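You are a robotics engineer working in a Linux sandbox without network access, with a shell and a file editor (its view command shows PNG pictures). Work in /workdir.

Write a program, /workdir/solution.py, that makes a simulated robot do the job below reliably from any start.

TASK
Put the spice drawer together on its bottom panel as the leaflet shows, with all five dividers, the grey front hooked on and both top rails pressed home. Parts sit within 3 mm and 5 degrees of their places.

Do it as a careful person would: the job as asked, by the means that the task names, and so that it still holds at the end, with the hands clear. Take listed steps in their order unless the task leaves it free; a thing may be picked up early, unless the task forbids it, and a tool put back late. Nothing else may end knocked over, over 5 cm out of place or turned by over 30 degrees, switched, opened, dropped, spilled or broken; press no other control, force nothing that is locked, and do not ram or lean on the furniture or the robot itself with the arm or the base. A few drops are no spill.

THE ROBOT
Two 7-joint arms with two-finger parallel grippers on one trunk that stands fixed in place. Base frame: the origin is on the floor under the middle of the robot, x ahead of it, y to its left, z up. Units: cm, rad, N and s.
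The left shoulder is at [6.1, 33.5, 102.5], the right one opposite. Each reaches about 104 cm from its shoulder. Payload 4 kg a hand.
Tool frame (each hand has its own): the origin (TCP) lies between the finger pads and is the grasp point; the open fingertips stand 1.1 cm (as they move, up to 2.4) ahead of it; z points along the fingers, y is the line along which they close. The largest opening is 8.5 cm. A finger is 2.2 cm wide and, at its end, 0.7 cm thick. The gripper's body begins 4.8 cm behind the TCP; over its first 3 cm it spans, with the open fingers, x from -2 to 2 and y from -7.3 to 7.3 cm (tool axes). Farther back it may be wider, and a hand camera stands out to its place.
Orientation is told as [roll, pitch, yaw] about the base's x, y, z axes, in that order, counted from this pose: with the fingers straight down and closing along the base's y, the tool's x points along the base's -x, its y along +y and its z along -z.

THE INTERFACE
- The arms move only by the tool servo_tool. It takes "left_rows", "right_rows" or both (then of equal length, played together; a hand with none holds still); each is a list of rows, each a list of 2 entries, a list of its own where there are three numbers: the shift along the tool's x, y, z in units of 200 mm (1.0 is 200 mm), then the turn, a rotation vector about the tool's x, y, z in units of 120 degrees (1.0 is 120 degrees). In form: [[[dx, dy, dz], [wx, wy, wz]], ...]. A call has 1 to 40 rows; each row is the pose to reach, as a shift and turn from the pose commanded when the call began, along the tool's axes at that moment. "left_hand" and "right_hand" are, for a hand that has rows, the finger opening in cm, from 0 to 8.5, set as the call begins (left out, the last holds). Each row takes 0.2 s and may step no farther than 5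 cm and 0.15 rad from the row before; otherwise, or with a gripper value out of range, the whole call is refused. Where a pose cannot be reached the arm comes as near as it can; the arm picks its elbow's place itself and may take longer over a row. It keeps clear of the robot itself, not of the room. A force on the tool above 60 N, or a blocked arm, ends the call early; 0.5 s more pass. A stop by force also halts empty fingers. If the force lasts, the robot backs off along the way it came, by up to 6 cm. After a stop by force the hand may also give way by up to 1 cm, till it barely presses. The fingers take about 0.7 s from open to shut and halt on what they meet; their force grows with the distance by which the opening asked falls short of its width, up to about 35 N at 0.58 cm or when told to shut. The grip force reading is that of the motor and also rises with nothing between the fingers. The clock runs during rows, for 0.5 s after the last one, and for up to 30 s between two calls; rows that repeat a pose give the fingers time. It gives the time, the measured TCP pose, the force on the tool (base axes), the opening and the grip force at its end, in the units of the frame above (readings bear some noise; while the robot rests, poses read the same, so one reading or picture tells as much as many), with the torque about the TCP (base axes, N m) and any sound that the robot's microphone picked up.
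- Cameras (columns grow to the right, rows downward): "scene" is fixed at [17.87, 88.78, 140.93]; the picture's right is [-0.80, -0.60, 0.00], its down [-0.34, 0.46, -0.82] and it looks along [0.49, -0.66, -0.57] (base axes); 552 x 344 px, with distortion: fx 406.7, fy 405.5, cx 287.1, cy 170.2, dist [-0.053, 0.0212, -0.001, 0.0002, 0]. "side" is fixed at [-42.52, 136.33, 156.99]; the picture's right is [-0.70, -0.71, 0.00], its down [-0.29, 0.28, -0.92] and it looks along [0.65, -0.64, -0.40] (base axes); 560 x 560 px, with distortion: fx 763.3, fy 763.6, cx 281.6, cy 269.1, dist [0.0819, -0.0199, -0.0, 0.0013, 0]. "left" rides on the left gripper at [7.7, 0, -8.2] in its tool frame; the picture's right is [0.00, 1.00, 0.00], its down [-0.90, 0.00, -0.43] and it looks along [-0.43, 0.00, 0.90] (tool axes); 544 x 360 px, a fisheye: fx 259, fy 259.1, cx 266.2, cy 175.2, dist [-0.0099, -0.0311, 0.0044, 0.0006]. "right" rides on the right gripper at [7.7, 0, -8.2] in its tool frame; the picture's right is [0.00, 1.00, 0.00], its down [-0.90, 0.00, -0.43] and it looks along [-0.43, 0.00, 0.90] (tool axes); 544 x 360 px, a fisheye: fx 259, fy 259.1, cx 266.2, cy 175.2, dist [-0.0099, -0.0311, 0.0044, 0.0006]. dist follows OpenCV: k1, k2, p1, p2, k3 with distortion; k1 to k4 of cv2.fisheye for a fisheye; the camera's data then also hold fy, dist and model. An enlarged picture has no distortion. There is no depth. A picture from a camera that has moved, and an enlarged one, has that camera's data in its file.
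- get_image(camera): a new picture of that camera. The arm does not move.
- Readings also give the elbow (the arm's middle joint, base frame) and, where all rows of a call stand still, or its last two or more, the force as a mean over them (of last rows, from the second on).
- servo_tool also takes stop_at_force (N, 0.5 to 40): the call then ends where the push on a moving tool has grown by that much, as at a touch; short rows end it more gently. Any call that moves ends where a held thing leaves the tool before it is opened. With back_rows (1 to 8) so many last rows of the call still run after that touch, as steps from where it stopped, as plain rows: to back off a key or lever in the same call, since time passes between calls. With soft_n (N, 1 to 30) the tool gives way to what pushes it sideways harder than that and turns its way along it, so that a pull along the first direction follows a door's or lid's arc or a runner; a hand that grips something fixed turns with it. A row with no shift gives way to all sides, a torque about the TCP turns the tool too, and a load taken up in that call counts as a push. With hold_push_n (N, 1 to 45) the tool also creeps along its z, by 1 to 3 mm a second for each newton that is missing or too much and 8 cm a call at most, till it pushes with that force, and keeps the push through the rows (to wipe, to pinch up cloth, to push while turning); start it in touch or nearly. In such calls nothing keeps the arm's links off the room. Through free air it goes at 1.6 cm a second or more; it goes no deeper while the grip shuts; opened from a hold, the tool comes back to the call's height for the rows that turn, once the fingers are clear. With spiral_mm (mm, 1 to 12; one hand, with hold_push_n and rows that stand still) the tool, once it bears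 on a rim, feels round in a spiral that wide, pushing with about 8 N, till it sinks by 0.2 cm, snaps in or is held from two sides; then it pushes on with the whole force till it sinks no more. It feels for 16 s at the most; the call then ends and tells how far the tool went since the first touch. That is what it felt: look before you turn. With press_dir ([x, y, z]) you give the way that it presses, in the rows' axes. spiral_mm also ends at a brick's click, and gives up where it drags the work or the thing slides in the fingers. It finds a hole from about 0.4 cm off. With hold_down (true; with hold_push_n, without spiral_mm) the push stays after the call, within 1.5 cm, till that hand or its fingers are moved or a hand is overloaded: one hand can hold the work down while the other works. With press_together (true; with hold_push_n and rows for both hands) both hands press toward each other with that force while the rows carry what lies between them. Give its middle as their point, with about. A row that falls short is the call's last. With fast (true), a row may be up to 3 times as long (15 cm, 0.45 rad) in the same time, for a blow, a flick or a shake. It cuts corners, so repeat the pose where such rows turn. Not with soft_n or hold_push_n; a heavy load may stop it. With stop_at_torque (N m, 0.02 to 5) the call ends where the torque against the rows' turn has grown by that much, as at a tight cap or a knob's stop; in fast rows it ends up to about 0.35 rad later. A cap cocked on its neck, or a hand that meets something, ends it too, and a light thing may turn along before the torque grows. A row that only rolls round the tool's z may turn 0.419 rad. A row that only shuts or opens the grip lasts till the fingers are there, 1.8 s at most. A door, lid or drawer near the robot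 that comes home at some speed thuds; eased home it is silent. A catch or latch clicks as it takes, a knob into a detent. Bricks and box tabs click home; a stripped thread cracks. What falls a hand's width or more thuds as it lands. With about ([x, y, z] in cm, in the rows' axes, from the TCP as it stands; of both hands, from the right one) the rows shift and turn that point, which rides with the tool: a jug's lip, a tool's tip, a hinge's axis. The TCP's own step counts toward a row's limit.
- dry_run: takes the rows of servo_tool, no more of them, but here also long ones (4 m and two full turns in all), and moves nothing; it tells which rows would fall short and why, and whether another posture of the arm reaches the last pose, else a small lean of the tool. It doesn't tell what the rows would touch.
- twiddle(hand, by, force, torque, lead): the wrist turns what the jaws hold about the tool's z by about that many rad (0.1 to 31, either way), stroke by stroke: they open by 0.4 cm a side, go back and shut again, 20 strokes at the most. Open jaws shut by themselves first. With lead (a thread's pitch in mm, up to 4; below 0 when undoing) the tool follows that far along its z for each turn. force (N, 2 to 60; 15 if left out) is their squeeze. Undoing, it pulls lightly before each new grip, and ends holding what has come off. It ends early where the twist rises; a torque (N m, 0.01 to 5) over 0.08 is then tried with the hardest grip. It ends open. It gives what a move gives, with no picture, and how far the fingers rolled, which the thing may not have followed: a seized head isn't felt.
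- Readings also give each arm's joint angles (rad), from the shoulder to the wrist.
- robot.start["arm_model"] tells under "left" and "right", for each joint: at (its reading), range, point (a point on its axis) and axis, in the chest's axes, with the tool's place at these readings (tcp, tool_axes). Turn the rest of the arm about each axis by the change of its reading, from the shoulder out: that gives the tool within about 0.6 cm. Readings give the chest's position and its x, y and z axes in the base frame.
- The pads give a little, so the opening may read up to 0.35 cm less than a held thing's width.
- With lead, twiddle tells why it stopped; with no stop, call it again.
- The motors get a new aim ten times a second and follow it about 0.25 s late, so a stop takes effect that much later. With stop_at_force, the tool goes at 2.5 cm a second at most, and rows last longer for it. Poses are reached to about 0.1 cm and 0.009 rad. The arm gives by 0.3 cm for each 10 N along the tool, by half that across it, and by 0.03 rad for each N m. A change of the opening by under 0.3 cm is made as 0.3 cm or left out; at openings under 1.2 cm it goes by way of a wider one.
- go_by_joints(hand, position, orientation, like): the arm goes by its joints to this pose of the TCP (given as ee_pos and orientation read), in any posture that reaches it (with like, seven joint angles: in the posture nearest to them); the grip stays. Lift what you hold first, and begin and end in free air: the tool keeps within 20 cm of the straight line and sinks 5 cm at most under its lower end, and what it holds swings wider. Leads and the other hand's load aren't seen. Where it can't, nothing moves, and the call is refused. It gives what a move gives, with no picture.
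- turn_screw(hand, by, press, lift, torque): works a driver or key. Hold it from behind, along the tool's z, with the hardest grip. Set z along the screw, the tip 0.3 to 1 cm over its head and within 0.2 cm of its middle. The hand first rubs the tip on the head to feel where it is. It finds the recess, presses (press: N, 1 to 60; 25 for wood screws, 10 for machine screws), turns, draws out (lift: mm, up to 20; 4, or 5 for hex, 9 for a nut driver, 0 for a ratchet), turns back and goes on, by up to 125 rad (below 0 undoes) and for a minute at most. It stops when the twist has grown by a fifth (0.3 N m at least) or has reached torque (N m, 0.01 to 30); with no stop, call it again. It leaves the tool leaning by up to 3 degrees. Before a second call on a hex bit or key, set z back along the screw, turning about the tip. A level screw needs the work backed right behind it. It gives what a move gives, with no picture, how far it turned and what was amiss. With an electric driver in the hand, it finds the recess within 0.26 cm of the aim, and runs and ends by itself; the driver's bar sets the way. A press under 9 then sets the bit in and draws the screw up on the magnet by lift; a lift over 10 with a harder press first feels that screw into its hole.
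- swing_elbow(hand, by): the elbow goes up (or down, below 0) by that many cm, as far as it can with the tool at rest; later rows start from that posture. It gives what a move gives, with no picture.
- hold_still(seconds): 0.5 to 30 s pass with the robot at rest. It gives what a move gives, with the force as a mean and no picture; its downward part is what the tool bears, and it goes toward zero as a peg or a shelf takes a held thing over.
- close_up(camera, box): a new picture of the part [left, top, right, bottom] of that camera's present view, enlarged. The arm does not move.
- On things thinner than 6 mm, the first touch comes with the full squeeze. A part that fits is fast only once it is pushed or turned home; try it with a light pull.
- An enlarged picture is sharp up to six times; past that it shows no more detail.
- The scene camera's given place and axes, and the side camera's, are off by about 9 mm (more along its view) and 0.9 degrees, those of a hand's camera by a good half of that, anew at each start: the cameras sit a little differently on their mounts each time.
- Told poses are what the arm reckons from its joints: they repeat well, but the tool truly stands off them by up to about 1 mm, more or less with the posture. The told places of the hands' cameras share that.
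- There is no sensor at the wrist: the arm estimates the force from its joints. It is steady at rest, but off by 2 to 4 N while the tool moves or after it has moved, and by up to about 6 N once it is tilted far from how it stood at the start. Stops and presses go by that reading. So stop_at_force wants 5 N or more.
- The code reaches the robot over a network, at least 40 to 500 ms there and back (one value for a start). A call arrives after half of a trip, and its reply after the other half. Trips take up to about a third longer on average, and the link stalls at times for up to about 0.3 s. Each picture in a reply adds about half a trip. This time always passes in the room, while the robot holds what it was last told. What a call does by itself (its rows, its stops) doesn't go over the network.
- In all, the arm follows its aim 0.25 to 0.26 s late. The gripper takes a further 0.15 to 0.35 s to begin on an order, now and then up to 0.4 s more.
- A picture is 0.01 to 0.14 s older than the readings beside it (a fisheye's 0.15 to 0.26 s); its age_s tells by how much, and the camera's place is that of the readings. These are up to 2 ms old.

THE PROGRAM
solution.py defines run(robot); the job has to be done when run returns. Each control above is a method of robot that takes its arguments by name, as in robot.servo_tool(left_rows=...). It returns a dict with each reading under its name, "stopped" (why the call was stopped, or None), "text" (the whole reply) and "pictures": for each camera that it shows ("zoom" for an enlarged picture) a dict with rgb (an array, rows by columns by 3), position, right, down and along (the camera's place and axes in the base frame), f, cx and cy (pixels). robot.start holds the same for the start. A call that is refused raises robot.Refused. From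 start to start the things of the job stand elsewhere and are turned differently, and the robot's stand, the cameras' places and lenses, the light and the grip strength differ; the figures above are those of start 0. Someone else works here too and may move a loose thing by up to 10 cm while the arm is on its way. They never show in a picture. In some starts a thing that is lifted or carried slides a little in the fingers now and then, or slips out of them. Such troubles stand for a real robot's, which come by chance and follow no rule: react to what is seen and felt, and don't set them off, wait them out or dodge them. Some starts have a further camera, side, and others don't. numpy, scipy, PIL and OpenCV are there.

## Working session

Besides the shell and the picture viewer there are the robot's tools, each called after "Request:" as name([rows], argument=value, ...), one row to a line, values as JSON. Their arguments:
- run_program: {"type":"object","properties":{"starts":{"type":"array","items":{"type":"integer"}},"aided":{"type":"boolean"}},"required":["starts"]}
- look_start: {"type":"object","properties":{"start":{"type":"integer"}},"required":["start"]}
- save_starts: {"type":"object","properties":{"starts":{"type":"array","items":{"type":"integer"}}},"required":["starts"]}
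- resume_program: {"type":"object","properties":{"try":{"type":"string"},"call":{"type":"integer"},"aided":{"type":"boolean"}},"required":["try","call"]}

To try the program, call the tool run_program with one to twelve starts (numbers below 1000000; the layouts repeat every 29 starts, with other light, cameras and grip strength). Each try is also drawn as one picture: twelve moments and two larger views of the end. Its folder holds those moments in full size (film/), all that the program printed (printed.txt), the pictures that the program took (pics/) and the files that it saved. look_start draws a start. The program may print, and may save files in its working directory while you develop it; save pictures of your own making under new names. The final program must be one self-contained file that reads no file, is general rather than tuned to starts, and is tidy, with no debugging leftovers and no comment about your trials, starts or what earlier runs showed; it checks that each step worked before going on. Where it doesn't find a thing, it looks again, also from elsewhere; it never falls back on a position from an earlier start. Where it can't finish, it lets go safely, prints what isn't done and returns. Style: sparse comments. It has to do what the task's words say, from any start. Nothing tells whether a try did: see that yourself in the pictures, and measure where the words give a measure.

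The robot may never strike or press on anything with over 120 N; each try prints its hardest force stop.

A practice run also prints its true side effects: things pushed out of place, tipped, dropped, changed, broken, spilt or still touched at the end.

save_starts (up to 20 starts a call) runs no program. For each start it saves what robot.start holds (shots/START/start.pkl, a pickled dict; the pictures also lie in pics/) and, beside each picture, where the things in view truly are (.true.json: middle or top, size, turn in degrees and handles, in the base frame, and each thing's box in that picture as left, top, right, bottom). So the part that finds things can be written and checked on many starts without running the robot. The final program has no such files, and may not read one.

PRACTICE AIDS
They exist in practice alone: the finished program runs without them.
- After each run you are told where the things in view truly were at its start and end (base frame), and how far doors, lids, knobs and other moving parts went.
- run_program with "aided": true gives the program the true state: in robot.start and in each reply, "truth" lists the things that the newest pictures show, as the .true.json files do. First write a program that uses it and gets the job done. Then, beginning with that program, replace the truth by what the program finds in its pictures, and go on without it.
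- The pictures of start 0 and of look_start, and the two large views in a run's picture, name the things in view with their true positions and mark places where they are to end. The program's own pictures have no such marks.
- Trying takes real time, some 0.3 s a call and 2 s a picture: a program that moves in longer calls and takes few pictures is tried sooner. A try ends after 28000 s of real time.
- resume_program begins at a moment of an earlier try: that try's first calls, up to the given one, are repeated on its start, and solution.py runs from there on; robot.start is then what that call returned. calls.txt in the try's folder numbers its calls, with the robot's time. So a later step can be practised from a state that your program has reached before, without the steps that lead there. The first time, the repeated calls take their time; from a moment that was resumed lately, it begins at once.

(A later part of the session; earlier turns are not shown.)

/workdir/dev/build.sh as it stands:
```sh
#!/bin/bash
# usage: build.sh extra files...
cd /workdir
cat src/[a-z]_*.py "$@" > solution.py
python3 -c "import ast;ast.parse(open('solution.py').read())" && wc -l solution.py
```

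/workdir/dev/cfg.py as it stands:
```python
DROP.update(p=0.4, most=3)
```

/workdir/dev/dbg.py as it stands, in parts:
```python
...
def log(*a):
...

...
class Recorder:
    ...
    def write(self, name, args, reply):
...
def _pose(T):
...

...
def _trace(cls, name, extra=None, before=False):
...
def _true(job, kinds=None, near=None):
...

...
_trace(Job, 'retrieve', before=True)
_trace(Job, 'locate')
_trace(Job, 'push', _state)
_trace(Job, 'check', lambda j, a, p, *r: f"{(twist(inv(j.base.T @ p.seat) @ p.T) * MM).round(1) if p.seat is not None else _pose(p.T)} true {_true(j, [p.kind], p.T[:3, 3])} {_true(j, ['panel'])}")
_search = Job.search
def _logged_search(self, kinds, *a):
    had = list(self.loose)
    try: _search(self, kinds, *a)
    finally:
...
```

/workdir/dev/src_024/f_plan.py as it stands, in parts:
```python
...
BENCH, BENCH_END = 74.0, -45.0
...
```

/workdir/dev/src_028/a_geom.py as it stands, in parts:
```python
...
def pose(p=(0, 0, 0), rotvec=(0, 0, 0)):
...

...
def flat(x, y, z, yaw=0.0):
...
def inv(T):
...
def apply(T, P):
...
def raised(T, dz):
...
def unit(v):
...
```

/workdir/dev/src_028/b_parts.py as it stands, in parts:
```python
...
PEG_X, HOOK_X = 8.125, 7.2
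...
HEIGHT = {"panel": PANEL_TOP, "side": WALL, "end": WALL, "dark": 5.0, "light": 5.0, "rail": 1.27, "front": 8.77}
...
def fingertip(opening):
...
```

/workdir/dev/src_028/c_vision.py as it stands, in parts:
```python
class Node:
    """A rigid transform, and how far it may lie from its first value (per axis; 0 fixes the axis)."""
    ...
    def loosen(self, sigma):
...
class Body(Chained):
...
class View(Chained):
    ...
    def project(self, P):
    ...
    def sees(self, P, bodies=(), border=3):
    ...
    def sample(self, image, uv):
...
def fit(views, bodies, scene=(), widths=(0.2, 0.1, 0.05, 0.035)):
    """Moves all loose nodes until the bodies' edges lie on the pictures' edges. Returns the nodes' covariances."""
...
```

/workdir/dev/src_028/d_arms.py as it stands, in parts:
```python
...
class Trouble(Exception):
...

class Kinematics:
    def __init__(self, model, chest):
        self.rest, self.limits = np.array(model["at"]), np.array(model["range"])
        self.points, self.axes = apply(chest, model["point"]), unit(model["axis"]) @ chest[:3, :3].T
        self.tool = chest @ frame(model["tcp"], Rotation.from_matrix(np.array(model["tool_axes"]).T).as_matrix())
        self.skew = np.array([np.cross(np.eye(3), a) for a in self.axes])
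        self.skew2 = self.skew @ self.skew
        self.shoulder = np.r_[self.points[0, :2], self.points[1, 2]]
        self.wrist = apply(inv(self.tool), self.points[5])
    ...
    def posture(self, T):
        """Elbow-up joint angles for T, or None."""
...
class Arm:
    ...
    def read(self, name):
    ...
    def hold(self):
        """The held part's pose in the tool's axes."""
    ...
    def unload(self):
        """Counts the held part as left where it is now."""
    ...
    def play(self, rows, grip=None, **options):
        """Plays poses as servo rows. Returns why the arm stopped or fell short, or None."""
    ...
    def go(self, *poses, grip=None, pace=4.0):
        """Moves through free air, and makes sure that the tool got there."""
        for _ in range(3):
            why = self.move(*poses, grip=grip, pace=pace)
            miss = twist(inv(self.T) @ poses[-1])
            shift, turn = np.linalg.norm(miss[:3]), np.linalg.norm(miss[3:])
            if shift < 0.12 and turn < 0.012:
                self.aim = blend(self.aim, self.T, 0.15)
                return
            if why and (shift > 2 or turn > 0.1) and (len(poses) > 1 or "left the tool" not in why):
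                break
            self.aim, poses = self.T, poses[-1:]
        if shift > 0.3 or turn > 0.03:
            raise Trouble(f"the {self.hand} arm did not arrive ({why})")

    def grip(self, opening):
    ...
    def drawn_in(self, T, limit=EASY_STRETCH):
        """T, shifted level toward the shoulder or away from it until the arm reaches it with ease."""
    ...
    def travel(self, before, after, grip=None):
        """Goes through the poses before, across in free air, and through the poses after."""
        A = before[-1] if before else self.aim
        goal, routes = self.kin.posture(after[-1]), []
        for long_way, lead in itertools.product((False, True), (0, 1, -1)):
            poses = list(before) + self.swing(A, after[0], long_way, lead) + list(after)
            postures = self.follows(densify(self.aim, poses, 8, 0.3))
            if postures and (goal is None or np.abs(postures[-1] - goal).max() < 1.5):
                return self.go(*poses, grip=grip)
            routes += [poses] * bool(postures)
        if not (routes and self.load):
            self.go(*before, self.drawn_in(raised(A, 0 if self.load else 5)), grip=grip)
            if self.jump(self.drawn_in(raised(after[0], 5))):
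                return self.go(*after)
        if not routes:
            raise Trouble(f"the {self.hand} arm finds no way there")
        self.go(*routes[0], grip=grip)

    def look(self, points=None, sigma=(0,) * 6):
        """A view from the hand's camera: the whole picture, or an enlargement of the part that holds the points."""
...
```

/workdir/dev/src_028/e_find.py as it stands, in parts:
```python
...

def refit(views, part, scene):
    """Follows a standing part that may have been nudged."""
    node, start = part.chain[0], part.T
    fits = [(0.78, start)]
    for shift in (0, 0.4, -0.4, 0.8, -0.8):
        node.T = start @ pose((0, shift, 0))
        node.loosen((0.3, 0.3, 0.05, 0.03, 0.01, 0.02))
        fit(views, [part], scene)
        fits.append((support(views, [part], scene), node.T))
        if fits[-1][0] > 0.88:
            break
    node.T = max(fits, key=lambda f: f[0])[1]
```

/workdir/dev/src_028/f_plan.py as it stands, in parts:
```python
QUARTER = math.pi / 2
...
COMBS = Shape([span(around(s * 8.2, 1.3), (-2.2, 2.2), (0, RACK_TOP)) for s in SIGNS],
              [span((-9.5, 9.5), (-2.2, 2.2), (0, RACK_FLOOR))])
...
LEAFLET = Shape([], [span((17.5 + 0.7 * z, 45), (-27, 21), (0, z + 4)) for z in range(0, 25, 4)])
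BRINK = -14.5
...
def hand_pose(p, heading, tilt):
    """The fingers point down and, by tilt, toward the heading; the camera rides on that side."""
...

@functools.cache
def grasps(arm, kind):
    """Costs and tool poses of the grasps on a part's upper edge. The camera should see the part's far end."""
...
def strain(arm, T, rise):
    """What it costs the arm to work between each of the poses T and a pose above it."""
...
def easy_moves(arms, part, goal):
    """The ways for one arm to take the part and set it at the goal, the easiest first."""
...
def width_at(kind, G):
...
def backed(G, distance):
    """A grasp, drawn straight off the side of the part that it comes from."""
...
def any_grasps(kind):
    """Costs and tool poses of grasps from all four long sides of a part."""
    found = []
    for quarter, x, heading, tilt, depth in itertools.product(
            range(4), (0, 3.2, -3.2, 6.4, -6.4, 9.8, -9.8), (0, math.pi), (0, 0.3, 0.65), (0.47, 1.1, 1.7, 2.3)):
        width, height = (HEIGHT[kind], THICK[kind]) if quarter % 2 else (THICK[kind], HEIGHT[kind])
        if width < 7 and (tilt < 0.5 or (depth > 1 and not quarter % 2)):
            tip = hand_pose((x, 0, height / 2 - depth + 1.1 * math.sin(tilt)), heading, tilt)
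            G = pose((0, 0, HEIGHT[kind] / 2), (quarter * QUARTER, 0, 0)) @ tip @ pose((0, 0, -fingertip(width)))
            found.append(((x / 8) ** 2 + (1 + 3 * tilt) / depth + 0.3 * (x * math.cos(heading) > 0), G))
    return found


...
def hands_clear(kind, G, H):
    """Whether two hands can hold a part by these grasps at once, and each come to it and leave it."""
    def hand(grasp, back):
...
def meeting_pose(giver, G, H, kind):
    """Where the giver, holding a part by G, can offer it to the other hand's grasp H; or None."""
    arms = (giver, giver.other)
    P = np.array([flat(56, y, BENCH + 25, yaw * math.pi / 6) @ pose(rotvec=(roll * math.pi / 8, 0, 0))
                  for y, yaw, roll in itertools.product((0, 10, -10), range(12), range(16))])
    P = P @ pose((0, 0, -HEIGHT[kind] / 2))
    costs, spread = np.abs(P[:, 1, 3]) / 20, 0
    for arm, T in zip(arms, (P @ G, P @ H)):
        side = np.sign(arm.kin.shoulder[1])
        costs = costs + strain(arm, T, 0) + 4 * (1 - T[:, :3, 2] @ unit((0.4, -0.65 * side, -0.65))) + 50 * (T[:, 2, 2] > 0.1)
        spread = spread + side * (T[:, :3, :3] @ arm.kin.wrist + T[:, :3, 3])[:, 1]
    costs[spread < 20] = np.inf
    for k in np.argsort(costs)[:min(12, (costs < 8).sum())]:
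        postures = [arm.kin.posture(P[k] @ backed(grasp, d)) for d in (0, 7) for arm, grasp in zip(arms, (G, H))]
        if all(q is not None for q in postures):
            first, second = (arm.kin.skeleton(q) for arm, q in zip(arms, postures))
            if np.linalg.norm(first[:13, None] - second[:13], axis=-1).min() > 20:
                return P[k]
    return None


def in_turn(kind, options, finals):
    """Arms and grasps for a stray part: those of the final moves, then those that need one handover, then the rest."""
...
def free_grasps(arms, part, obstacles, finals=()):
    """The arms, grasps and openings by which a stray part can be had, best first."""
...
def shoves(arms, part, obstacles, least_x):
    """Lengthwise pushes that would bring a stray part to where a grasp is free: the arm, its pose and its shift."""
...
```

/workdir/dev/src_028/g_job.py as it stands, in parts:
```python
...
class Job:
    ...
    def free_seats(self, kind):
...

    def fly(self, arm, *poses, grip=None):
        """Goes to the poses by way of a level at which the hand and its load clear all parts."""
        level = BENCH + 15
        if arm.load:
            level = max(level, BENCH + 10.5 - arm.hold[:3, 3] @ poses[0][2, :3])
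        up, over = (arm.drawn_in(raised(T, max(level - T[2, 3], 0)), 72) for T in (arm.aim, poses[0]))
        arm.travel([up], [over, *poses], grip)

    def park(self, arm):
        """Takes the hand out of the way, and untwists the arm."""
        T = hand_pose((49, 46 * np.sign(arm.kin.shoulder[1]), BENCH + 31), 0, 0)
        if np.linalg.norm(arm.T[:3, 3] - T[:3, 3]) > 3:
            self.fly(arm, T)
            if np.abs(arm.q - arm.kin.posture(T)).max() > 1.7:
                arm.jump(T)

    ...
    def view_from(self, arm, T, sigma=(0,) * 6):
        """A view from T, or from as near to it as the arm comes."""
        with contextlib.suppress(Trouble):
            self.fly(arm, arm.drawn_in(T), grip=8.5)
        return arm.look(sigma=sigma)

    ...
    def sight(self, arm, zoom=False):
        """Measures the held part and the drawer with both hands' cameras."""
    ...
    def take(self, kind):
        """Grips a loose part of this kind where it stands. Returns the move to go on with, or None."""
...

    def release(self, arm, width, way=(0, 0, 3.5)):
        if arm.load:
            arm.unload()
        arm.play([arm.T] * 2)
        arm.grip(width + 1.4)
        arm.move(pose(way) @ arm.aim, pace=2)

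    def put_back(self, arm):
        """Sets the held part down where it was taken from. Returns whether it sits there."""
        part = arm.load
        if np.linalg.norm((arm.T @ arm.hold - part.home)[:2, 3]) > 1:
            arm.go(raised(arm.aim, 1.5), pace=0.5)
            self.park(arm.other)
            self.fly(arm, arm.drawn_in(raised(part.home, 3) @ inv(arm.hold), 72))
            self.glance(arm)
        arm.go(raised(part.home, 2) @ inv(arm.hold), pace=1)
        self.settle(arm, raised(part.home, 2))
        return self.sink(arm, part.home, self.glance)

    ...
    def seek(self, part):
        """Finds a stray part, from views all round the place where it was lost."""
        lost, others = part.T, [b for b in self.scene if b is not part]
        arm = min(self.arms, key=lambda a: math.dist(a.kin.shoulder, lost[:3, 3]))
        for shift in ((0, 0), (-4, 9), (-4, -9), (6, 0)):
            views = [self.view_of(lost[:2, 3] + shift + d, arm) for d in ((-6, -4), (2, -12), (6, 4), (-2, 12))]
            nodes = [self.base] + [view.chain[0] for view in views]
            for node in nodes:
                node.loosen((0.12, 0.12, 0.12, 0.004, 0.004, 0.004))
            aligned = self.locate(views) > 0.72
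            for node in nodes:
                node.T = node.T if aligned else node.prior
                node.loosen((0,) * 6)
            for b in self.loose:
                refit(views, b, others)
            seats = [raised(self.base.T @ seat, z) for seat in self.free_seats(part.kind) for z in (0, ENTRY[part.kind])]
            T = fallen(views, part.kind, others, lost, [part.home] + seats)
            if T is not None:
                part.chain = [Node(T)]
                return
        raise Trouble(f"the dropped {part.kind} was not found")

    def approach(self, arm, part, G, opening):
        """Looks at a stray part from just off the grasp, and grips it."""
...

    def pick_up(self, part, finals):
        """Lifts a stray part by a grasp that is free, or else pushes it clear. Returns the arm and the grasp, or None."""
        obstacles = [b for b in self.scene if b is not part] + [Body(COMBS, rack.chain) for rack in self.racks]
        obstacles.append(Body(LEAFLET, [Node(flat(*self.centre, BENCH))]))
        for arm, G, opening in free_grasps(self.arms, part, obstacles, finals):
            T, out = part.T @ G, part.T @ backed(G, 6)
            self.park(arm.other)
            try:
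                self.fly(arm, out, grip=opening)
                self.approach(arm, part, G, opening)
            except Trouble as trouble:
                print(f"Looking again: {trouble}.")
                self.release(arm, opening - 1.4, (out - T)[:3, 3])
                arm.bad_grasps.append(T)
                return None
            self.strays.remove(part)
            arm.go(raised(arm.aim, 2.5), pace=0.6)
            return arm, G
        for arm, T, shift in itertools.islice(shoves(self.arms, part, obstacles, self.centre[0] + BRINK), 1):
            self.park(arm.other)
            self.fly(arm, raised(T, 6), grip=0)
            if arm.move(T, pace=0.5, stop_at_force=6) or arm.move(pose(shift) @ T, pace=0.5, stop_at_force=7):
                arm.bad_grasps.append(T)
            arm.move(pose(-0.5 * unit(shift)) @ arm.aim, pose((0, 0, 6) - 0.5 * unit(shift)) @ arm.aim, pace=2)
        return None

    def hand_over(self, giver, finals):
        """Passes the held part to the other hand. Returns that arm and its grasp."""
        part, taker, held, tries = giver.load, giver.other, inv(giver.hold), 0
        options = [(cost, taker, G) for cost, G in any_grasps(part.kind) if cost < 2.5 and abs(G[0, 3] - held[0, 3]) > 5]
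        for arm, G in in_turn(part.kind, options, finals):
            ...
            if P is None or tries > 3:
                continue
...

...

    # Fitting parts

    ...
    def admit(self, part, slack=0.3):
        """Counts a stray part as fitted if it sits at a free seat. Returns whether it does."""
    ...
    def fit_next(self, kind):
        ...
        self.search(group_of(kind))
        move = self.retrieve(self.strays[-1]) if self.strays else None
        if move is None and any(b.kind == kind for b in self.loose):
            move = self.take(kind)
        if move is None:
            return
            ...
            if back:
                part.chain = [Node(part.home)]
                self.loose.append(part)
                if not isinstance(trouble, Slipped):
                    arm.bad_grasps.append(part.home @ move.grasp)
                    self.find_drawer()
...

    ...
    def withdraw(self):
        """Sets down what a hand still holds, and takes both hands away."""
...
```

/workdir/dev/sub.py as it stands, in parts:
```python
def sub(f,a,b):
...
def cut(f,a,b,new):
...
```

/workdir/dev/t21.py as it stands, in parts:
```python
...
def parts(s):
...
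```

View /workdir/view/m.png

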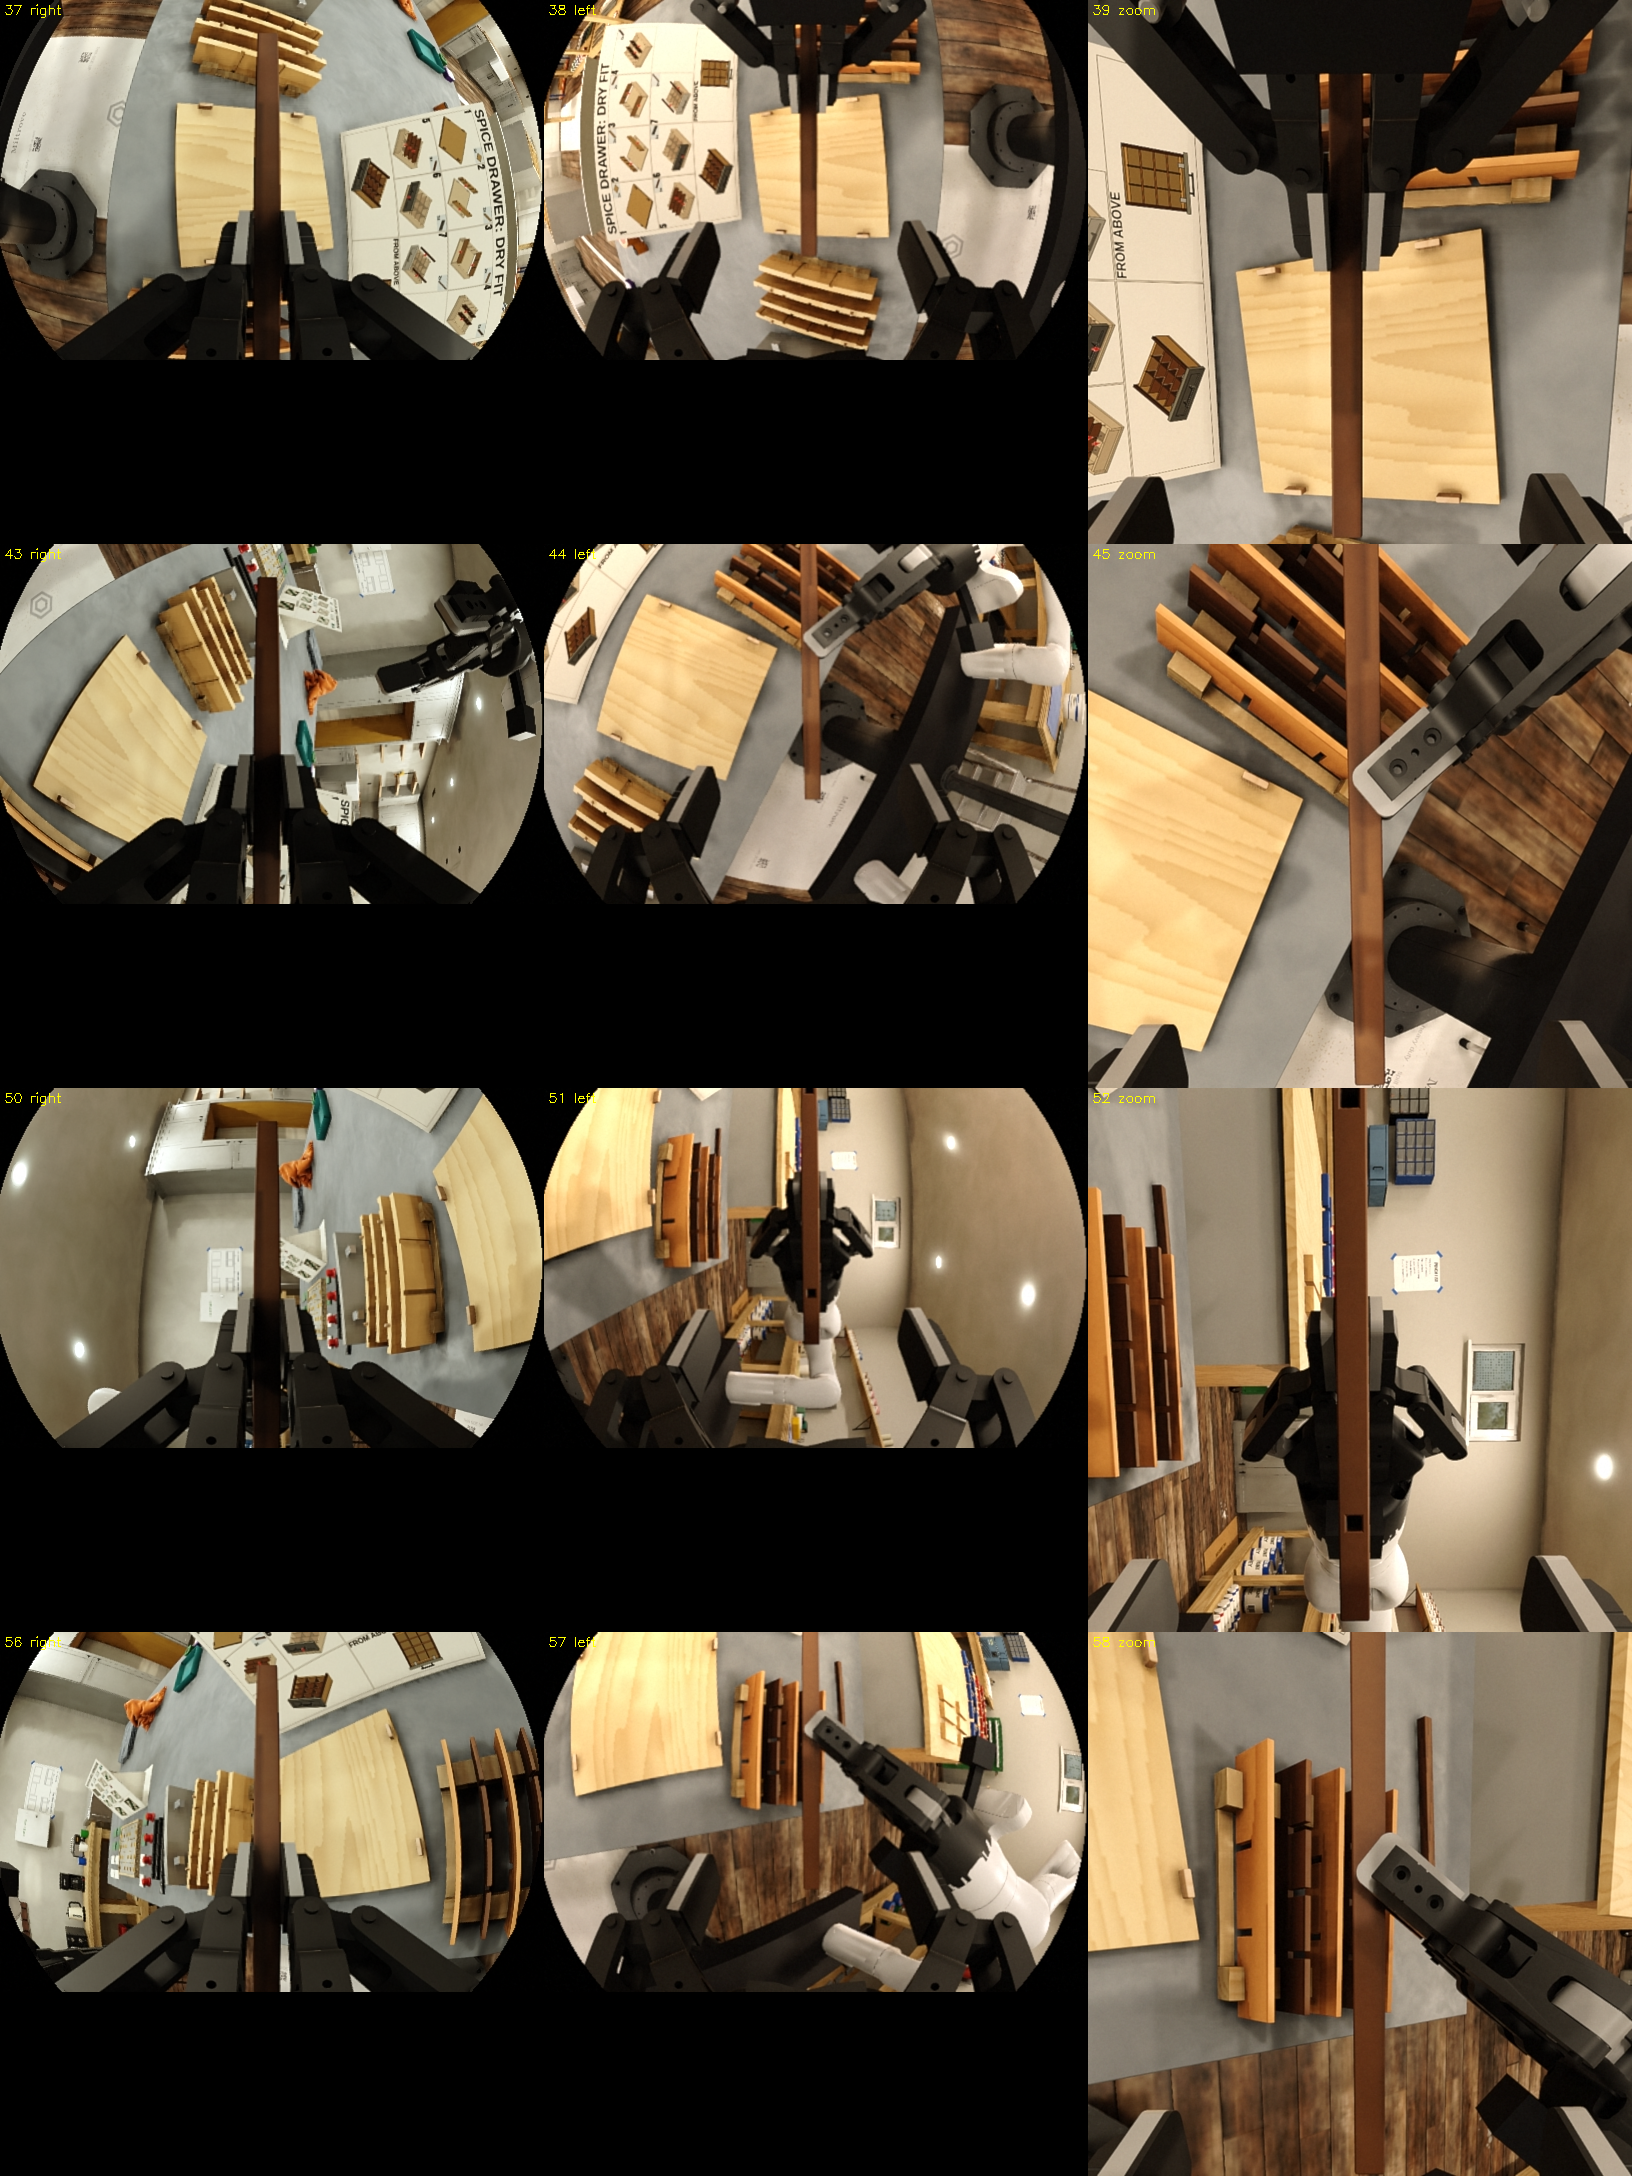

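```bash
cd /workdir && grep -E 'DROP|seek|pick_up|hand_over|RAISED|!!|plan\(front' runs/028_start144/trace.txt | cut -c1-300; grep -h -B0 'left the tool' runs/0{16,17,23,24,25,26,27,28}_*/trace.txt | wc -l; cat dev/slips.py
```

```text
    !! call 23 servo_tool: stopped in row 4 (left hand): the held thing left the tool; the commanded pose is now the measured one []
  DROP end at [56.58 36.58 84.59]/-110.9 row 13/18
  [153-161] seek(end@[55.43 35.24 84.53]/-105.0) -> None [55.4 34.9 75.2] x[-0.26 -0.97  0.01] up[0.   0.01 1.  ] true end[76.5, 29.4, 78.0]/165/t0/z[75.2, 80.8] end[55.3, 35.0, 78.0]/-15/t0/z[75.2, 80.8]
  DROP dark at [64.66 11.46 84.49]/175.1 row 3/14
    !! call 171 servo_tool: None ['heard: thud']
  [175-185] seek(dark@[64.83 18.8  84.53]/170.8) -> None [66.6 19.3 78.6] x[-0.97  0.26  0.01] up[-0.12 -0.45 -0.89] true dark[66.2, 18.2, 76.3]/-105/t30/z[74.0, 78.6] dark[64.2, 1.7, 77.3]/-93/t0/z[74.8, 79.8]
  [185-189] pick_up(dark@[66.57 19.25 78.55]/165.0, [20]) -> None 
  [221-230] seek(dark@[66.57 19.25 78.55]/165.0) -> None [70.5 15.1 74. ] x[-0.97  0.26 -0.  ] up[0.16 0.6  0.78] true dark[70.8, 16.7, 76.1]/-105/t40/z[73.9, 78.2] dark[65.0, 28.7, 77.7]/-105/t0/z[75.2, 80.2]
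  [230-238] pick_up(dark@[70.47 15.14 74.02]/165.0, [10]) -> (left,[-9.1 -0.   5.3] z[-0.3   0.   -0.96]) 
[238 t=497] hand_over(left, [10]) ...
  [238-257] hand_over(left, [10]) -> (right,[ 0.   -0.   -0.68]/0.0) 
[257 t=535] hand_over(right, [10]) ...
  [257-275] hand_over(right, [10]) -> (left,[3.3 0.  5. ] z[-0.64  0.   -0.76]) 
    !! call 339 servo_tool: stopped in row 5 (left hand): the held thing left the tool; the commanded pose is now the measured one []
  [342-350] seek(light@[63.99  9.41 84.58]/-172.5) -> None [64.8  5.3 74.8] x[-1.    0.07 -0.  ] up[-0. -0.  1.] true light[64.9, 12.7, 77.3]/-94/t0/z[74.8, 79.8] light[64.7, 5.3, 77.3]/-94/t0/z[74.8, 79.8] light[71.2, 30.8, 77.7]/-15/t0/z[75.2, 80.2]
  [350-358] pick_up(light@[64.75  5.32 74.78]/176.2, [20]) -> (left,[0.7 0.  5. ] z[-0.52  0.   -0.85]) 
  [418-418] plan(front) -> left front@[79.34 78.46 74.1 ]/-4.2 -> [53.05 35.69 74.23]/-105.1 cost 1.0 G [-0.8  0.   9.5] tilt 0.70 
  DROP front at [56.5  42.05 84.52]/-89.8 row 19/26
    !! call 429 servo_tool: None ['heard: thud']
    !! call 430 servo_tool: None ['heard: thud']
  [433-467] seek(front@[52.43 35.82 84.53]/-105.0) RAISED Trouble: the dropped front was not found
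  [433-467] retrieve(front@[52.43 35.82 84.53]/-105.0) RAISED Trouble: the dropped front was not found
  [433-467] fit_next(front) RAISED Trouble: the dropped front was not found
120
import pickle,glob,sys,numpy as np
for f in sorted(sum((glob.glob(f'/workdir/runs/{a}_start*/log.pkl') for a in sys.argv[1:]),[])):
    L=[]
    with open(f,'rb') as h:
        while True:
            try: n,a,r=pickle.load(h)
            except Exception: break
            if isinstance(r,dict): r.pop('pictures',None)
            L.append((n,a,r))
    for i,(n,a,r) in enumerate(L):
        if isinstance(r,dict) and r['stopped'] and 'left the tool' in r['stopped']:
            h='right' if 'right_rows' in a or a.get('hand')=='right' else 'left'
            if r[h+'_grip_width']>0.3: continue
            j=max(k for k in range(i) if L[k][1].get(h+'_hand')==0)
            g=L[j][2]
            print(f.split('/')[-2],i,'held',g[h+'_grip_width'],'moved',np.round(np.array(r[h+'_ee_pos'])-g[h+'_ee_pos'],1),r['stopped'][:18],[l for l in r['text'].splitlines() if l.startswith('heard')])
```

```bash
cd /workdir && time python3 dev/slips.py 013 014 015 016 017 023 024 025 026 027 028 029 | cut -c1-200
```

```text
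016_start102 99 held 1.2 moved [ 0.  -0.   2.5] stopped in row 4 ( []
017_start101 195 held 0.61 moved [-1.2  6.7  9.8] stopped in row 5 ( []
017_start106 167 held 0.59 moved [-8.8 25.   9.7] stopped in row 10  []
017_start111 268 held 0.6 moved [-1.4  3.6  9.7] stopped in row 5 ( []
023_start101 464 held 1.29 moved [0.  0.1 2.6] stopped in row 4 ( []
023_start112 70 held 1.29 moved [ -2.9 -19.1   3.6] stopped in row 12  []
023_start119 289 held 0.6 moved [-0.   0.1  2.5] stopped in row 4 ( []
025_start133 80 held 1.33 moved [ -1.  -36.3  10.3] stopped in row 3 ( []
025_start135 87 held 1.32 moved [ -3.8 -37.3   8.1] stopped in row 15  []
027_start149 432 held 1.8 moved [-0.5 -1.6 10.5] stopped in row 4 ( []
028_start142 46 held 1.28 moved [ 0.5 -7.1  9.8] stopped in row 5 ( []
028_start142 208 held 5.56 moved [  1.8 -25.8  20.6] stopped in row 15  ['heard: thud']
028_start144 339 held 0.61 moved [-0.5  4.   9.8] stopped in row 5 ( []
028_start145 1564 held 1.28 moved [-2.2  4.3 12.1] stopped in row 10  []
029_start142 37 held 1.28 moved [ 0.  -0.   2.5] stopped in row 4 ( []
real	0m8.544s
user	0m2.343s
sys	0m1.719s
```

```bash
cd /workdir && cat > /tmp/e1.py <<'EOF'
exec(open('/workdir/dev/sub.py').read())
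sub('d_arms.py', '''class Kinematics:''', '''class Stuck(Trouble):
    """An arm does not get to where it was sent."""


class Kinematics:''')
sub('d_arms.py', 'raise Trouble(f"the {self.hand} arm did not arrive ({why})")', 'raise Stuck(f"the {self.hand} arm did not arrive ({why})")')
sub('d_arms.py', 'raise Trouble(f"the {self.hand} arm finds no way there")', 'raise Stuck(f"the {self.hand} arm finds no way there")')

sub('e_find.py', '''def refit(views''', '''def hole_contrast(view, T):
    """How much darker than the wood beside them the holes in the underside of a rail at T look."""
    P = apply(T, [[(s * PEG_X + shift + d, 0, 0) for d in (0, -0.8, 0.8)]
                  for s in SIGNS for shift in np.linspace(-0.4, 0.4, 9)])
    light = np.log(view.sample(view.rgb[..., 0], view.project(P)) + 8)
    seen = view.sees(P.reshape(-1, 3)).reshape(-1, 3).all(1)
    return ((light[:, 1:].min(1) - light[:, 0]) * seen).max()


def refit(views''')

sub('f_plan.py', '''@functools.cache
def any_grasps(kind):''', '''def stand_off(G):
    return backed(G, 6) @ pose((0, 0, -10))


def rolled(kind, quarters):
    """A part's pose after so many quarter turns about its length."""
    return pose((0, 0, HEIGHT[kind] / 2), (quarters * QUARTER, 0, 0)) @ pose((0, 0, -HEIGHT[kind] / 2))


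@functools.cache
def any_grasps(kind):''')
sub('f_plan.py', '''            tip = hand_pose((x, 0, height / 2 - depth + 1.1 * math.sin(tilt)), heading, tilt)
            G = pose((0, 0, HEIGHT[kind] / 2), (quarter * QUARTER, 0, 0)) @ tip @ pose((0, 0, -fingertip(width)))
''', '''            tip = hand_pose((x, 0, (HEIGHT[kind] + height) / 2 - depth + 1.1 * math.sin(tilt)), heading, tilt)
            G = rolled(kind, quarter) @ tip @ pose((0, 0, -fingertip(width)))
''')
sub('f_plan.py', '''    for arm, T in zip(arms, (P @ G, P @ H)):
        side = np.sign(arm.kin.shoulder[1])
        costs = costs + strain(arm, T, 0) + 4 * (1 - T[:, :3, 2] @ unit((0.4, -0.65 * side, -0.65))) + 50 * (T[:, 2, 2] > 0.1)
''', '''    for arm, grasp in zip(arms, (G, H)):
        T, side = P @ grasp, np.sign(arm.kin.shoulder[1])
        costs = costs + np.maximum(strain(arm, T, 0), strain(arm, P @ stand_off(grasp), 0))
        costs = costs + 4 * (1 - T[:, :3, 2] @ unit((0.4, -0.65 * side, -0.65))) + 50 * (T[:, 2, 2] > 0.1)
''')
sub('f_plan.py', '''        postures = [arm.kin.posture(P[k] @ backed(grasp, d)) for d in (0, 7) for arm, grasp in zip(arms, (G, H))]
''', '''        postures = [arm.kin.posture(P[k] @ T) for pair in ((G, H), (stand_off(G), stand_off(H)))
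                    for arm, T in zip(arms, pair)]
''')

cut('g_job.py', '    def fly(self', '    def park(self', '''    def fly(self, arm, *poses, grip=None, height=15):
        """Goes to the poses by way of a level at which the hand and its load clear all parts."""
        level = BENCH + max(height, 10.5 - arm.hold[:3, 3] @ poses[0][2, :3] if arm.load else 0)

        def route():
            up, over = (arm.drawn_in(raised(T, max(level - T[2, 3], 0)), 72) for T in (arm.aim, poses[0]))
            return [up], [over, *poses]

        try:
            arm.travel(*route(), grip)
        except Stuck:
            arm.travel(*route(), grip)

''')
sub('g_job.py', '''        with contextlib.suppress(Trouble):
            self.fly(arm, arm.drawn_in(T), grip=8.5)''', '''        with contextlib.suppress(Stuck):
            self.fly(arm, arm.drawn_in(T), grip=8.5)''')
sub('g_job.py', '''            with contextlib.suppress(Trouble):
                self.fly(arm.other, W, grip=8.5)''', '''            with contextlib.suppress(Stuck):
                self.fly(arm.other, W, grip=8.5)''')
cut('g_job.py', '    def release(self', '    def put_back(self', '''    def release(self, arm, width, way=(0, 0, 3.5)):
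        """Lets go and draws the hand off. Fingers that shut on nothing stay shut, so as not to push what lies by them."""
        if arm.load:
            arm.unload()
        arm.play([arm.T] * 2)
        if arm.opening > 0.3:
            arm.grip(min(max(width + 1.4, arm.opening + 0.3), 8.5))
        arm.move(pose(way) @ arm.aim, pace=2)

''')
sub('g_job.py', '''            if T is not None:
                part.chain = [Node(T)]
                return
''', '''            if T is not None:
                rolls = [T @ rolled(part.kind, k) for k in range(4 if part.kind == "rail" else 1)]
                part.chain = [Node(max(rolls, key=lambda T: T[2, 2]))]
                return
''')
cut('g_job.py', '    def hand_over(self', '    # Fitting parts', '''    def offer(self, giver, G, opening):
        """Holds the load out to the other hand, which stops well short of the grasp G. Returns its view, or None."""
        part, held = giver.load, inv(giver.hold)
        P = meeting_pose(giver, held, G, part.kind)
        if P is None:
            return None
        try:
            self.park(giver.other)
            self.fly(giver, P @ held, height=22)
            self.fly(giver.other, P @ stand_off(G), grip=opening)
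        except Stuck:
            return None
        views = [giver.look(), giver.other.look()]
        part.chain[0] = views[0].chain[0]
        part.chain[1].loosen((0.3, 0.3, 0.3, 0.03, 0.03, 0.03))
        fit(views, [part], self.scene, widths=(0.4, 0.2, 0.1, 0.05))
        return views[1]

    def find_holes(self, arm, grasp):
        """Shows a held rail's faces to the cameras to find its underside. Returns the grasp as it truly is."""
        part, contrasts = arm.load, {}
        for k in range(4):
            roll = rolled("rail", k)
            if (arm.hold @ roll)[2, 2] > 0.6:
                view = arm.look()
            else:
                sides = [rolled("rail", k + 2) @ hand_pose((0, 0, 1.3), heading, 0) for heading in (0, math.pi)]
                view = next(filter(None, (self.offer(arm, G, 8.5) for G in sides)), None)
            contrasts[k] = hole_contrast(view, arm.T @ arm.hold @ roll) if view else 0.3
            if contrasts[k] > 0.6:
                break
        k = max(contrasts, key=contrasts.get)
        part.first_hold = part.chain[1].T = arm.hold @ rolled("rail", k)
        self.park(arm.other)
        return inv(arm.hold) if k else grasp

    def hand_over(self, giver, finals):
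        """Passes the held part to the other hand. Returns that arm and its grasp."""
        part, taker, held = giver.load, giver.other, inv(giver.hold)

        def leave(arm, G, width):
            self.release(arm, width, (part.T @ (backed(G, 6) - G))[:3, 3])
            arm.move(arm.aim @ pose((0, 0, -10)))

        options = [(cost, taker, G) for cost, G in any_grasps(part.kind) if cost < 2.5 and abs(G[0, 3] - held[0, 3]) > 5]
        offered = (G for arm, G in in_turn(part.kind, options, finals) if arm is taker
                   and hands_clear(part.kind, held, G) and self.offer(giver, G, width_at(part.kind, G) + 1.6))
        for G in itertools.islice(offered, 4):
            try:
                self.approach(taker, part, G, width_at(part.kind, G) + 1.6)
            except Trouble as trouble:
                print(f"Trying again: {trouble}.")
                leave(taker, G, width_at(part.kind, G))
                continue
            giver.load = None
            leave(giver, held, giver.load_width)
            self.park(giver)
            return taker, G
        raise Trouble(f"the {part.kind} could not be passed to the {taker.hand} hand")

    def retrieve(self, part):
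        """Picks up a stray part and passes it on until a hand holds it upright. Returns the move to go on with, or None."""
        self.seek(part)
        if part.kind != "rail" and self.admit(part):
            return None
        at_home = Body(part.shape, [Node(part.home)], part.kind)
        finals = sorted((move for seat in self.free_seats(part.kind) for move in
                         itertools.islice(easy_moves(self.arms, at_home, self.base.T @ seat), 10)), key=lambda m: m.cost)
        try:
            arm, grasp = self.pick_up(part, finals)
            if part.kind == "rail":
                grasp = self.find_holes(arm, grasp)
            for _ in range(5):
                for move in finals:
                    if move.grasp is grasp:
                        return move._replace(part=part)
                arm, grasp = self.hand_over(arm, finals)
            raise Trouble(f"no hand gets hold of the {part.kind} the right way up")
        except Trouble as trouble:
            print(f"Looking again: {trouble}.")
            self.withdraw()
            self.strays = [part]
            return None

''')
cut('g_job.py', '    def pick_up(self', '    def offer(self', '''    def pick_up(self, part, finals):
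        """Lifts a stray part by a grasp that is free, and returns the arm and the grasp; or else pushes it clear."""
        obstacles = [b for b in self.scene if b is not part] + [Body(COMBS, rack.chain) for rack in self.racks]
        obstacles.append(Body(LEAFLET, [Node(flat(*self.centre, BENCH))]))
        for arm, G, opening in free_grasps(self.arms, part, obstacles, finals):
            T, out = part.T @ G, part.T @ backed(G, 6)
            self.park(arm.other)
            try:
                self.fly(arm, out, grip=opening)
                self.approach(arm, part, G, opening)
            except Trouble:
                self.release(arm, opening - 1.4, (out - T)[:3, 3])
                arm.bad_grasps.append(T)
                raise
            self.strays.remove(part)
            arm.go(raised(arm.aim, 2.5), pace=0.6)
            return arm, G
        for arm, T, shift in itertools.islice(shoves(self.arms, part, obstacles, self.centre[0] + BRINK), 1):
            self.park(arm.other)
            arm.bad_grasps.append(T)
            self.fly(arm, raised(T, 6), grip=0)
            if not arm.move(T, pace=0.5, stop_at_force=6):
                arm.move(pose(shift) @ T, pace=0.5, stop_at_force=7)
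            arm.move(pose(-0.5 * unit(shift)) @ arm.aim, pose((0, 0, 6) - 0.5 * unit(shift)) @ arm.aim, pace=2)
        raise Trouble(f"no grasp on the {part.kind} was free")

''')
sub('g_job.py', '''        move = self.retrieve(self.strays[-1]) if self.strays else None
        if move is None and any(b.kind == kind for b in self.loose):
            move = self.take(kind)
''', '''        move = self.retrieve(self.strays[0]) if self.strays else self.take(kind)
''')
sub('g_job.py', '''                part.chain = [Node(part.home)]
                self.loose.append(part)
                if not isinstance(trouble, Slipped):
''', '''                part.chain, slid = [Node(part.home)], isinstance(trouble, Slipped)
                # A rail that does not go in may lie on the wrong face.
                (self.strays if kind == "rail" and not slid else self.loose).append(part)
                if not slid:
''')
EOF
python3 /tmp/e1.py && dev/build.sh && cat dev/d6.py | head -60
```

```text
1850 solution.py
# offline: plans picks and handovers for the drop samples
import sys,time
a=sys.argv[1:]; sys.argv=['x']
exec(open('/workdir/dev/d2.py').read())
exec(open('/workdir/dev/dbg.py').read().split('class EndOfLog')[0])
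for i in [int(x) for x in a] or [i for i in range(24) if i not in (17,19,20)]:
    d,views,scene=load(i); kind=d['kind']; t0=time.time()
    class R: start=_unpack(pickle.load(open(D[i].rsplit('/',1)[0]+'/log.pkl','rb'))[2])
    rd=dict(R.start); arms=[Arm(R,h,rd) for h in HANDS]; arms[0].other,arms[1].other=arms[::-1]
    part=Body(SHAPES[kind],[Node(FOUND[i])],kind); home=Body(SHAPES[kind],[Node(d['home'])],kind)
    finals=sorted((m for seat in SEATS[kind] for m in itertools.islice(easy_moves(arms,home,scene[0].T@seat),10)),key=lambda m:m.cost)
    obstacles=scene+[Body(COMBS,[Node(T)]) for T in d['racks']]
    options=[(cost+strain(arm,T[None],8)[0]/3+3*(1+T[2,2]),arm,G) for arm in arms for cost,G in any_grasps(kind) for T in [part.T@G] if T[2,2]<-0.3]
    def desc(arm,G): return f"{arm.hand[0]} p{G[:3,3].round(1)} z{G[:3,2].round(1)}"
    s=f"{i} {kind} {part.T[:3,3].round(0)} up {part.T[:3,2].round(1)}: "; held=None
    for arm,G in in_turn(kind,[o for o in options if o[0]<math.inf],finals):
        o=(part.T@G)[2,2]<-0.3 and opening_for(arm,part,G,obstacles)
        if o: held=(arm,G); s+=desc(arm,G)+f" o{o:.1f} ({time.time()-t0:.0f}s)"; break
    for _ in range(4*bool(held)):
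        if any(m.grasp is held[1] for m in finals): s+=' DONE'; break
        giver,H=held; taker=giver.other
        options=[(c,taker,G) for c,G in any_grasps(kind) if c<2.5 and abs(G[0,3]-H[0,3])>5]
        for arm,G in in_turn(kind,options,finals):
            P=meeting_pose(giver,H,G,kind) if arm is taker and hands_clear(kind,H,G) else None
            if P is not None: held=(arm,G); s+=f"\n        -> {desc(arm,G)} at y{P[1,3]:.0f} x{P[:3,0].round(1)} up{P[:3,2].round(1)}"; break
        else: s+=' STUCK'; break
    print(s,f'{time.time()-t0:.0f}s',flush=True)
```

```bash
cd /workdir && cat > /tmp/e2.py <<'EOF'
exec(open('/workdir/dev/sub.py').read())
cut('e_find.py', 'def hole_contrast(', 'def refit(views', '''def hole_contrast(view, T):
    """How much darker than the wood beside them the holes in a rail at T look; middling if they are out of sight."""
    P = apply(T, [[(s * PEG_X + shift + d, 0, 0) for d in (0, -0.8, 0.8)]
                  for s in SIGNS for shift in np.linspace(-0.4, 0.4, 9)])
    light = np.log(view.sample(view.rgb[..., 0], view.project(P)) + 8)
    seen = view.sees(P.reshape(-1, 3)).reshape(-1, 3).all(1) & (unit(P[:, 0] - view.T[:3, 3]) @ T[:3, 2] > 0.4)
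    return max((light[:, 1:].min(1) - light[:, 0])[seen], default=0.3)


''')
cut('g_job.py', '''            roll = rolled("rail", k)
            if (arm.hold''', '''            if contrasts[k] > 0.6''', '''            hidden = (arm.hold @ rolled("rail", k))[2, 2] < 0.6
            sides = [rolled("rail", k + 2) @ hand_pose((0, 0, 1.3), heading, 0) for heading in (0, math.pi) if hidden]
            view = next(filter(None, (self.offer(arm, G, 8.5) for G in sides)), None) or arm.look()
            contrasts[k] = hole_contrast(view, arm.T @ arm.hold @ rolled("rail", k))
''')
EOF
python3 /tmp/e2.py && dev/build.sh && head -20 dev/d2.py | cut -c1-200; time python3 dev/d6.py 2>&1 | cut -c1-200
```

```text
1847 solution.py
import glob,pickle,sys,time
for f in sorted(glob.glob('/workdir/src/[a-z]_*.py')): exec(compile(open(f).read(),f,'exec'))
np.set_printoptions(precision=2,suppress=True,linewidth=200)
D=sorted(glob.glob('/workdir/runs/024_*/drop*.pkl'),key=lambda f:(int(f.split('start')[1].split('/')[0]),f))
K={'side':'drawer side','end':'drawer end','dark':'dark divider','light':'light divider'}
def load(i):
    d=pickle.load(open(D[i],'rb'))
    views=[View(p,[Node(T)],[Body(Shape([],list(b)),[Node(S)]) for b,S in scr]) for p,T,scr in d['views']]
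    scene=[Body(SHAPES[k],[Node(T)],k) for k,T in d['scene']]
    if i%2 and FOUND.get(i-1) is not None: scene.append(Body(SHAPES[d['kind']],[Node(FOUND[i-1])],d['kind']))
    for b in scene[d['placed']+1:]:
        n=b.chain[0]; T=n.T; n.loosen((0.3,0.3,0.05,0.03,0.01,0.02)); fit(views,[b],scene,widths=(0.3,0.15,0.07,0.035))
        if support(views,[b],scene)<0.75: n.T=T
        n.loosen((0,)*6)
    return d,views,scene
try: FOUND=pickle.load(open('/tmp/found.pkl','rb'))
except Exception: FOUND={}
if sys.argv[0].endswith('d2.py'):
  ims=[]
  for i in [int(a) for a in sys.argv[1:]] or [i for i in range(24) if i!=19]:
0 end [72. 29. 74.] up [ 0. -0.  1.]: l p[0.7 0.  5.6] z[-0.5  0.  -0.9] o2.8 (0s) DONE 0s
1 end [59. 20. 79.] up [ 0.1 -0.4  0.9]: l p[-0.7  0.   5.6] z[ 0.5  0.  -0.9] o2.8 (0s) DONE 0s
2 dark [63. 23. 78.] up [ 0.2  1.  -0. ]: l p[3.2 0.  2.5] z[ 0.  1. -0.] o6.0 (0s)
        -> r p[-3.2 -0.  -0.1] z[0. 0. 1.] at y-2 x[1. 0. 0.] up[ 0.   0.7 -0.7]
        -> l p[1.8 0.  5. ] z[ 0.5  0.  -0.9] at y8 x[1. 0. 0.] up[ 0.  1. -0.] DONE 0s
3 dark [64. -3. 76.] up [-0.   0.8  0.6]:  2s
4 side [66. -2. 75.] up [-0.  0.  1.]: l p[-0.8  0.   5.6] z[ 0.6  0.  -0.8] o2.9 (0s) DONE 0s
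5 side [64. 31. 77.] up [-0.  -0.5  0.9]: l p[0.  0.  7.5] z[ 0.  0. -1.] o2.9 (1s)
        -> r p[-6.4 -0.2  2.8] z[ 0.  1. -0.] at y8 x[1. 0. 0.] up[0.  0.7 0.7]
        -> l p[0.8 0.  5.6] z[-0.6  0.  -0.8] at y-2 x[0.9 0.5 0. ] up[-0.5  0.8  0.4] DONE 1s
6 end [72. 42. 74.] up [-0.  0.  1.]: l p[2.  0.  5.6] z[ 0.4  0.  -0.9] o2.8 (0s) DONE 0s
7 end [65. 39. 75.] up [ 0. -0.  1.]: l p[0.7 0.  5.6] z[-0.5  0.  -0.9] o2.8 (0s) DONE 0s
8 end [61. 25. 79.] up [-0.1 -1.  -0. ]: r p[-7.   1.   2.8] z[ 0.3 -1.   0. ] o7.2 (0s)
        -> l p[ 0.  -0.2  2.8] z[ 0.  1. -0.] at y0 x[1. 0. 0.] up[ 0. -0. -1.]
        -> r p[ 6.4 -0.  -0.1] z[0. 0. 1.] at y-3 x[1. 0. 0.] up[ 0.   0.9 -0.4]
        -> l p[-0.7  0.   5.6] z[ 0.5  0.  -0.9] at y-2 x[ 0.9 -0.5  0. ] up[ 0.5  0.9 -0. ] DONE 0s
9 end [59. 26. 77.] up [0.1 0.  1. ]: l p[0.7 0.  5.6] z[-0.5  0.  -0.9] o2.8 (0s) DONE 0s
10 dark [61. -2. 80.] up [-0.3  0.9  0.2]: l p[ 9.8 -0.   2.5] z[ 0. -1.  0.] o6.6 (1s)
        -> r p[ 3.2 -0.  -0.1] z[0. 0. 1.] at y-2 x[-1.  0.  0.] up[ 0.   0.7 -0.7]
        -> l p[-1.8  0.   5. ] z[-0.5  0.  -0.9] at y8 x[-1.  0.  0.] up[0. 1. 0.] DONE 1s
11 dark [59. 12. 79.] up [-0.8  0.5 -0.1]: l p[-3.2 -0.   2.5] z[ 0. -1.  0.] o6.6 (0s)
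        -> r p[3.3 0.  5. ] z[-0.6  0.  -0.8] at y12 x[ 0.9 -0.5  0. ] up[-0.5 -0.9  0. ] DONE 0s
12 dark [58. 25. 78.] up [-0.1  0.3  1. ]: l p[0.7 0.  5. ] z[-0.5  0.  -0.9] o2.2 (0s) DONE 0s
13 dark [61.  3. 77.] up [0.1 1.  0. ]:  2s
14 side [65. 32. 75.] up [-0.2 -1.   0.1]: l p[ 9.8 -1.4  2.8] z[ 0.  1. -0.] o7.2 (0s)
        -> r p[ 0.  -0.  -0.1] z[0. 0. 1.] at y-1 x[1. 0. 0.] up[ 0.   0.4 -0.9]
        -> l p[3.  0.  5.6] z[-0.4  0.  -0.9] at y7 x[-1.  0.  0.] up[0. 1. 0.] DONE 0s
15 side [57. 11. 76.] up [0.9 0.3 0. ]: r p[ 3.2 -1.4  2.8] z[ 0.  1. -0.] o7.2 (0s)
        -> l p[-3.5  0.   5.6] z[ 0.8  0.  -0.7] at y-1 x[ 0.5 -0.9  0. ] up[0.6 0.4 0.7] DONE 0s
16 light [68.  2. 76.] up [0.1 0.9 0.5]:  2s
18 end [53.  6. 76.] up [ 0.4  0.9 -0. ]: r p[-3.2  1.4  2.8] z[ 0. -1.  0.] o7.2 (0s)
        -> l p[3.2 0.  5.6] z[-0.5  0.  -0.9] at y8 x[-0.9  0.5  0. ] up[0.4 0.6 0.7] DONE 0s
21 light [65. 28. 81.] up [ 0.9  0.4 -0. ]: l p[-3.8  0.8  2.5] z[ 0.3 -1.   0. ] o6.6 (0s)
        -> r p[1. 0. 5.] z[-0.8  0.  -0.7] at y1 x[ 0.5 -0.9  0. ] up[-0.9 -0.5  0. ] DONE 0s
22 light [57. 11. 77.] up [-0.1 -1.  -0. ]:  3s
23 light [58. 28. 80.] up [-0.  0.  1.]: r p[0.7 0.  5. ] z[-0.5  0.  -0.9] o2.2 (0s) DONE 0s
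real	0m23.144s
user	0m23.062s
sys	0m0.139s
```

```bash
cd /workdir && python3 - <<'EOF'
s=open('dev/dbg.py').read()
s=s.replace("_trace(Job, 'locate')\n","""_trace(Job, 'locate')
_trace(Job, 'offer')
_trace(Job, 'find_holes', lambda j, a, g: _true(j, ['rail']) + ' ' + _pose(a.T @ a.hold))
_hole_contrast = hole_contrast
def hole_contrast(view, T):
    r = _hole_contrast(view, T); log(f'      holes {r:.2f}'); return r
""")
open('dev/dbg.py','w').write(s)
EOF
echo "DROP.update(p=0.7, most=3, kinds=('rail','front'))" > dev/cfg.py; dev/build.sh dev/dbg.py dev/drop.py dev/cfg.py
```

```text
2040 solution.py
```

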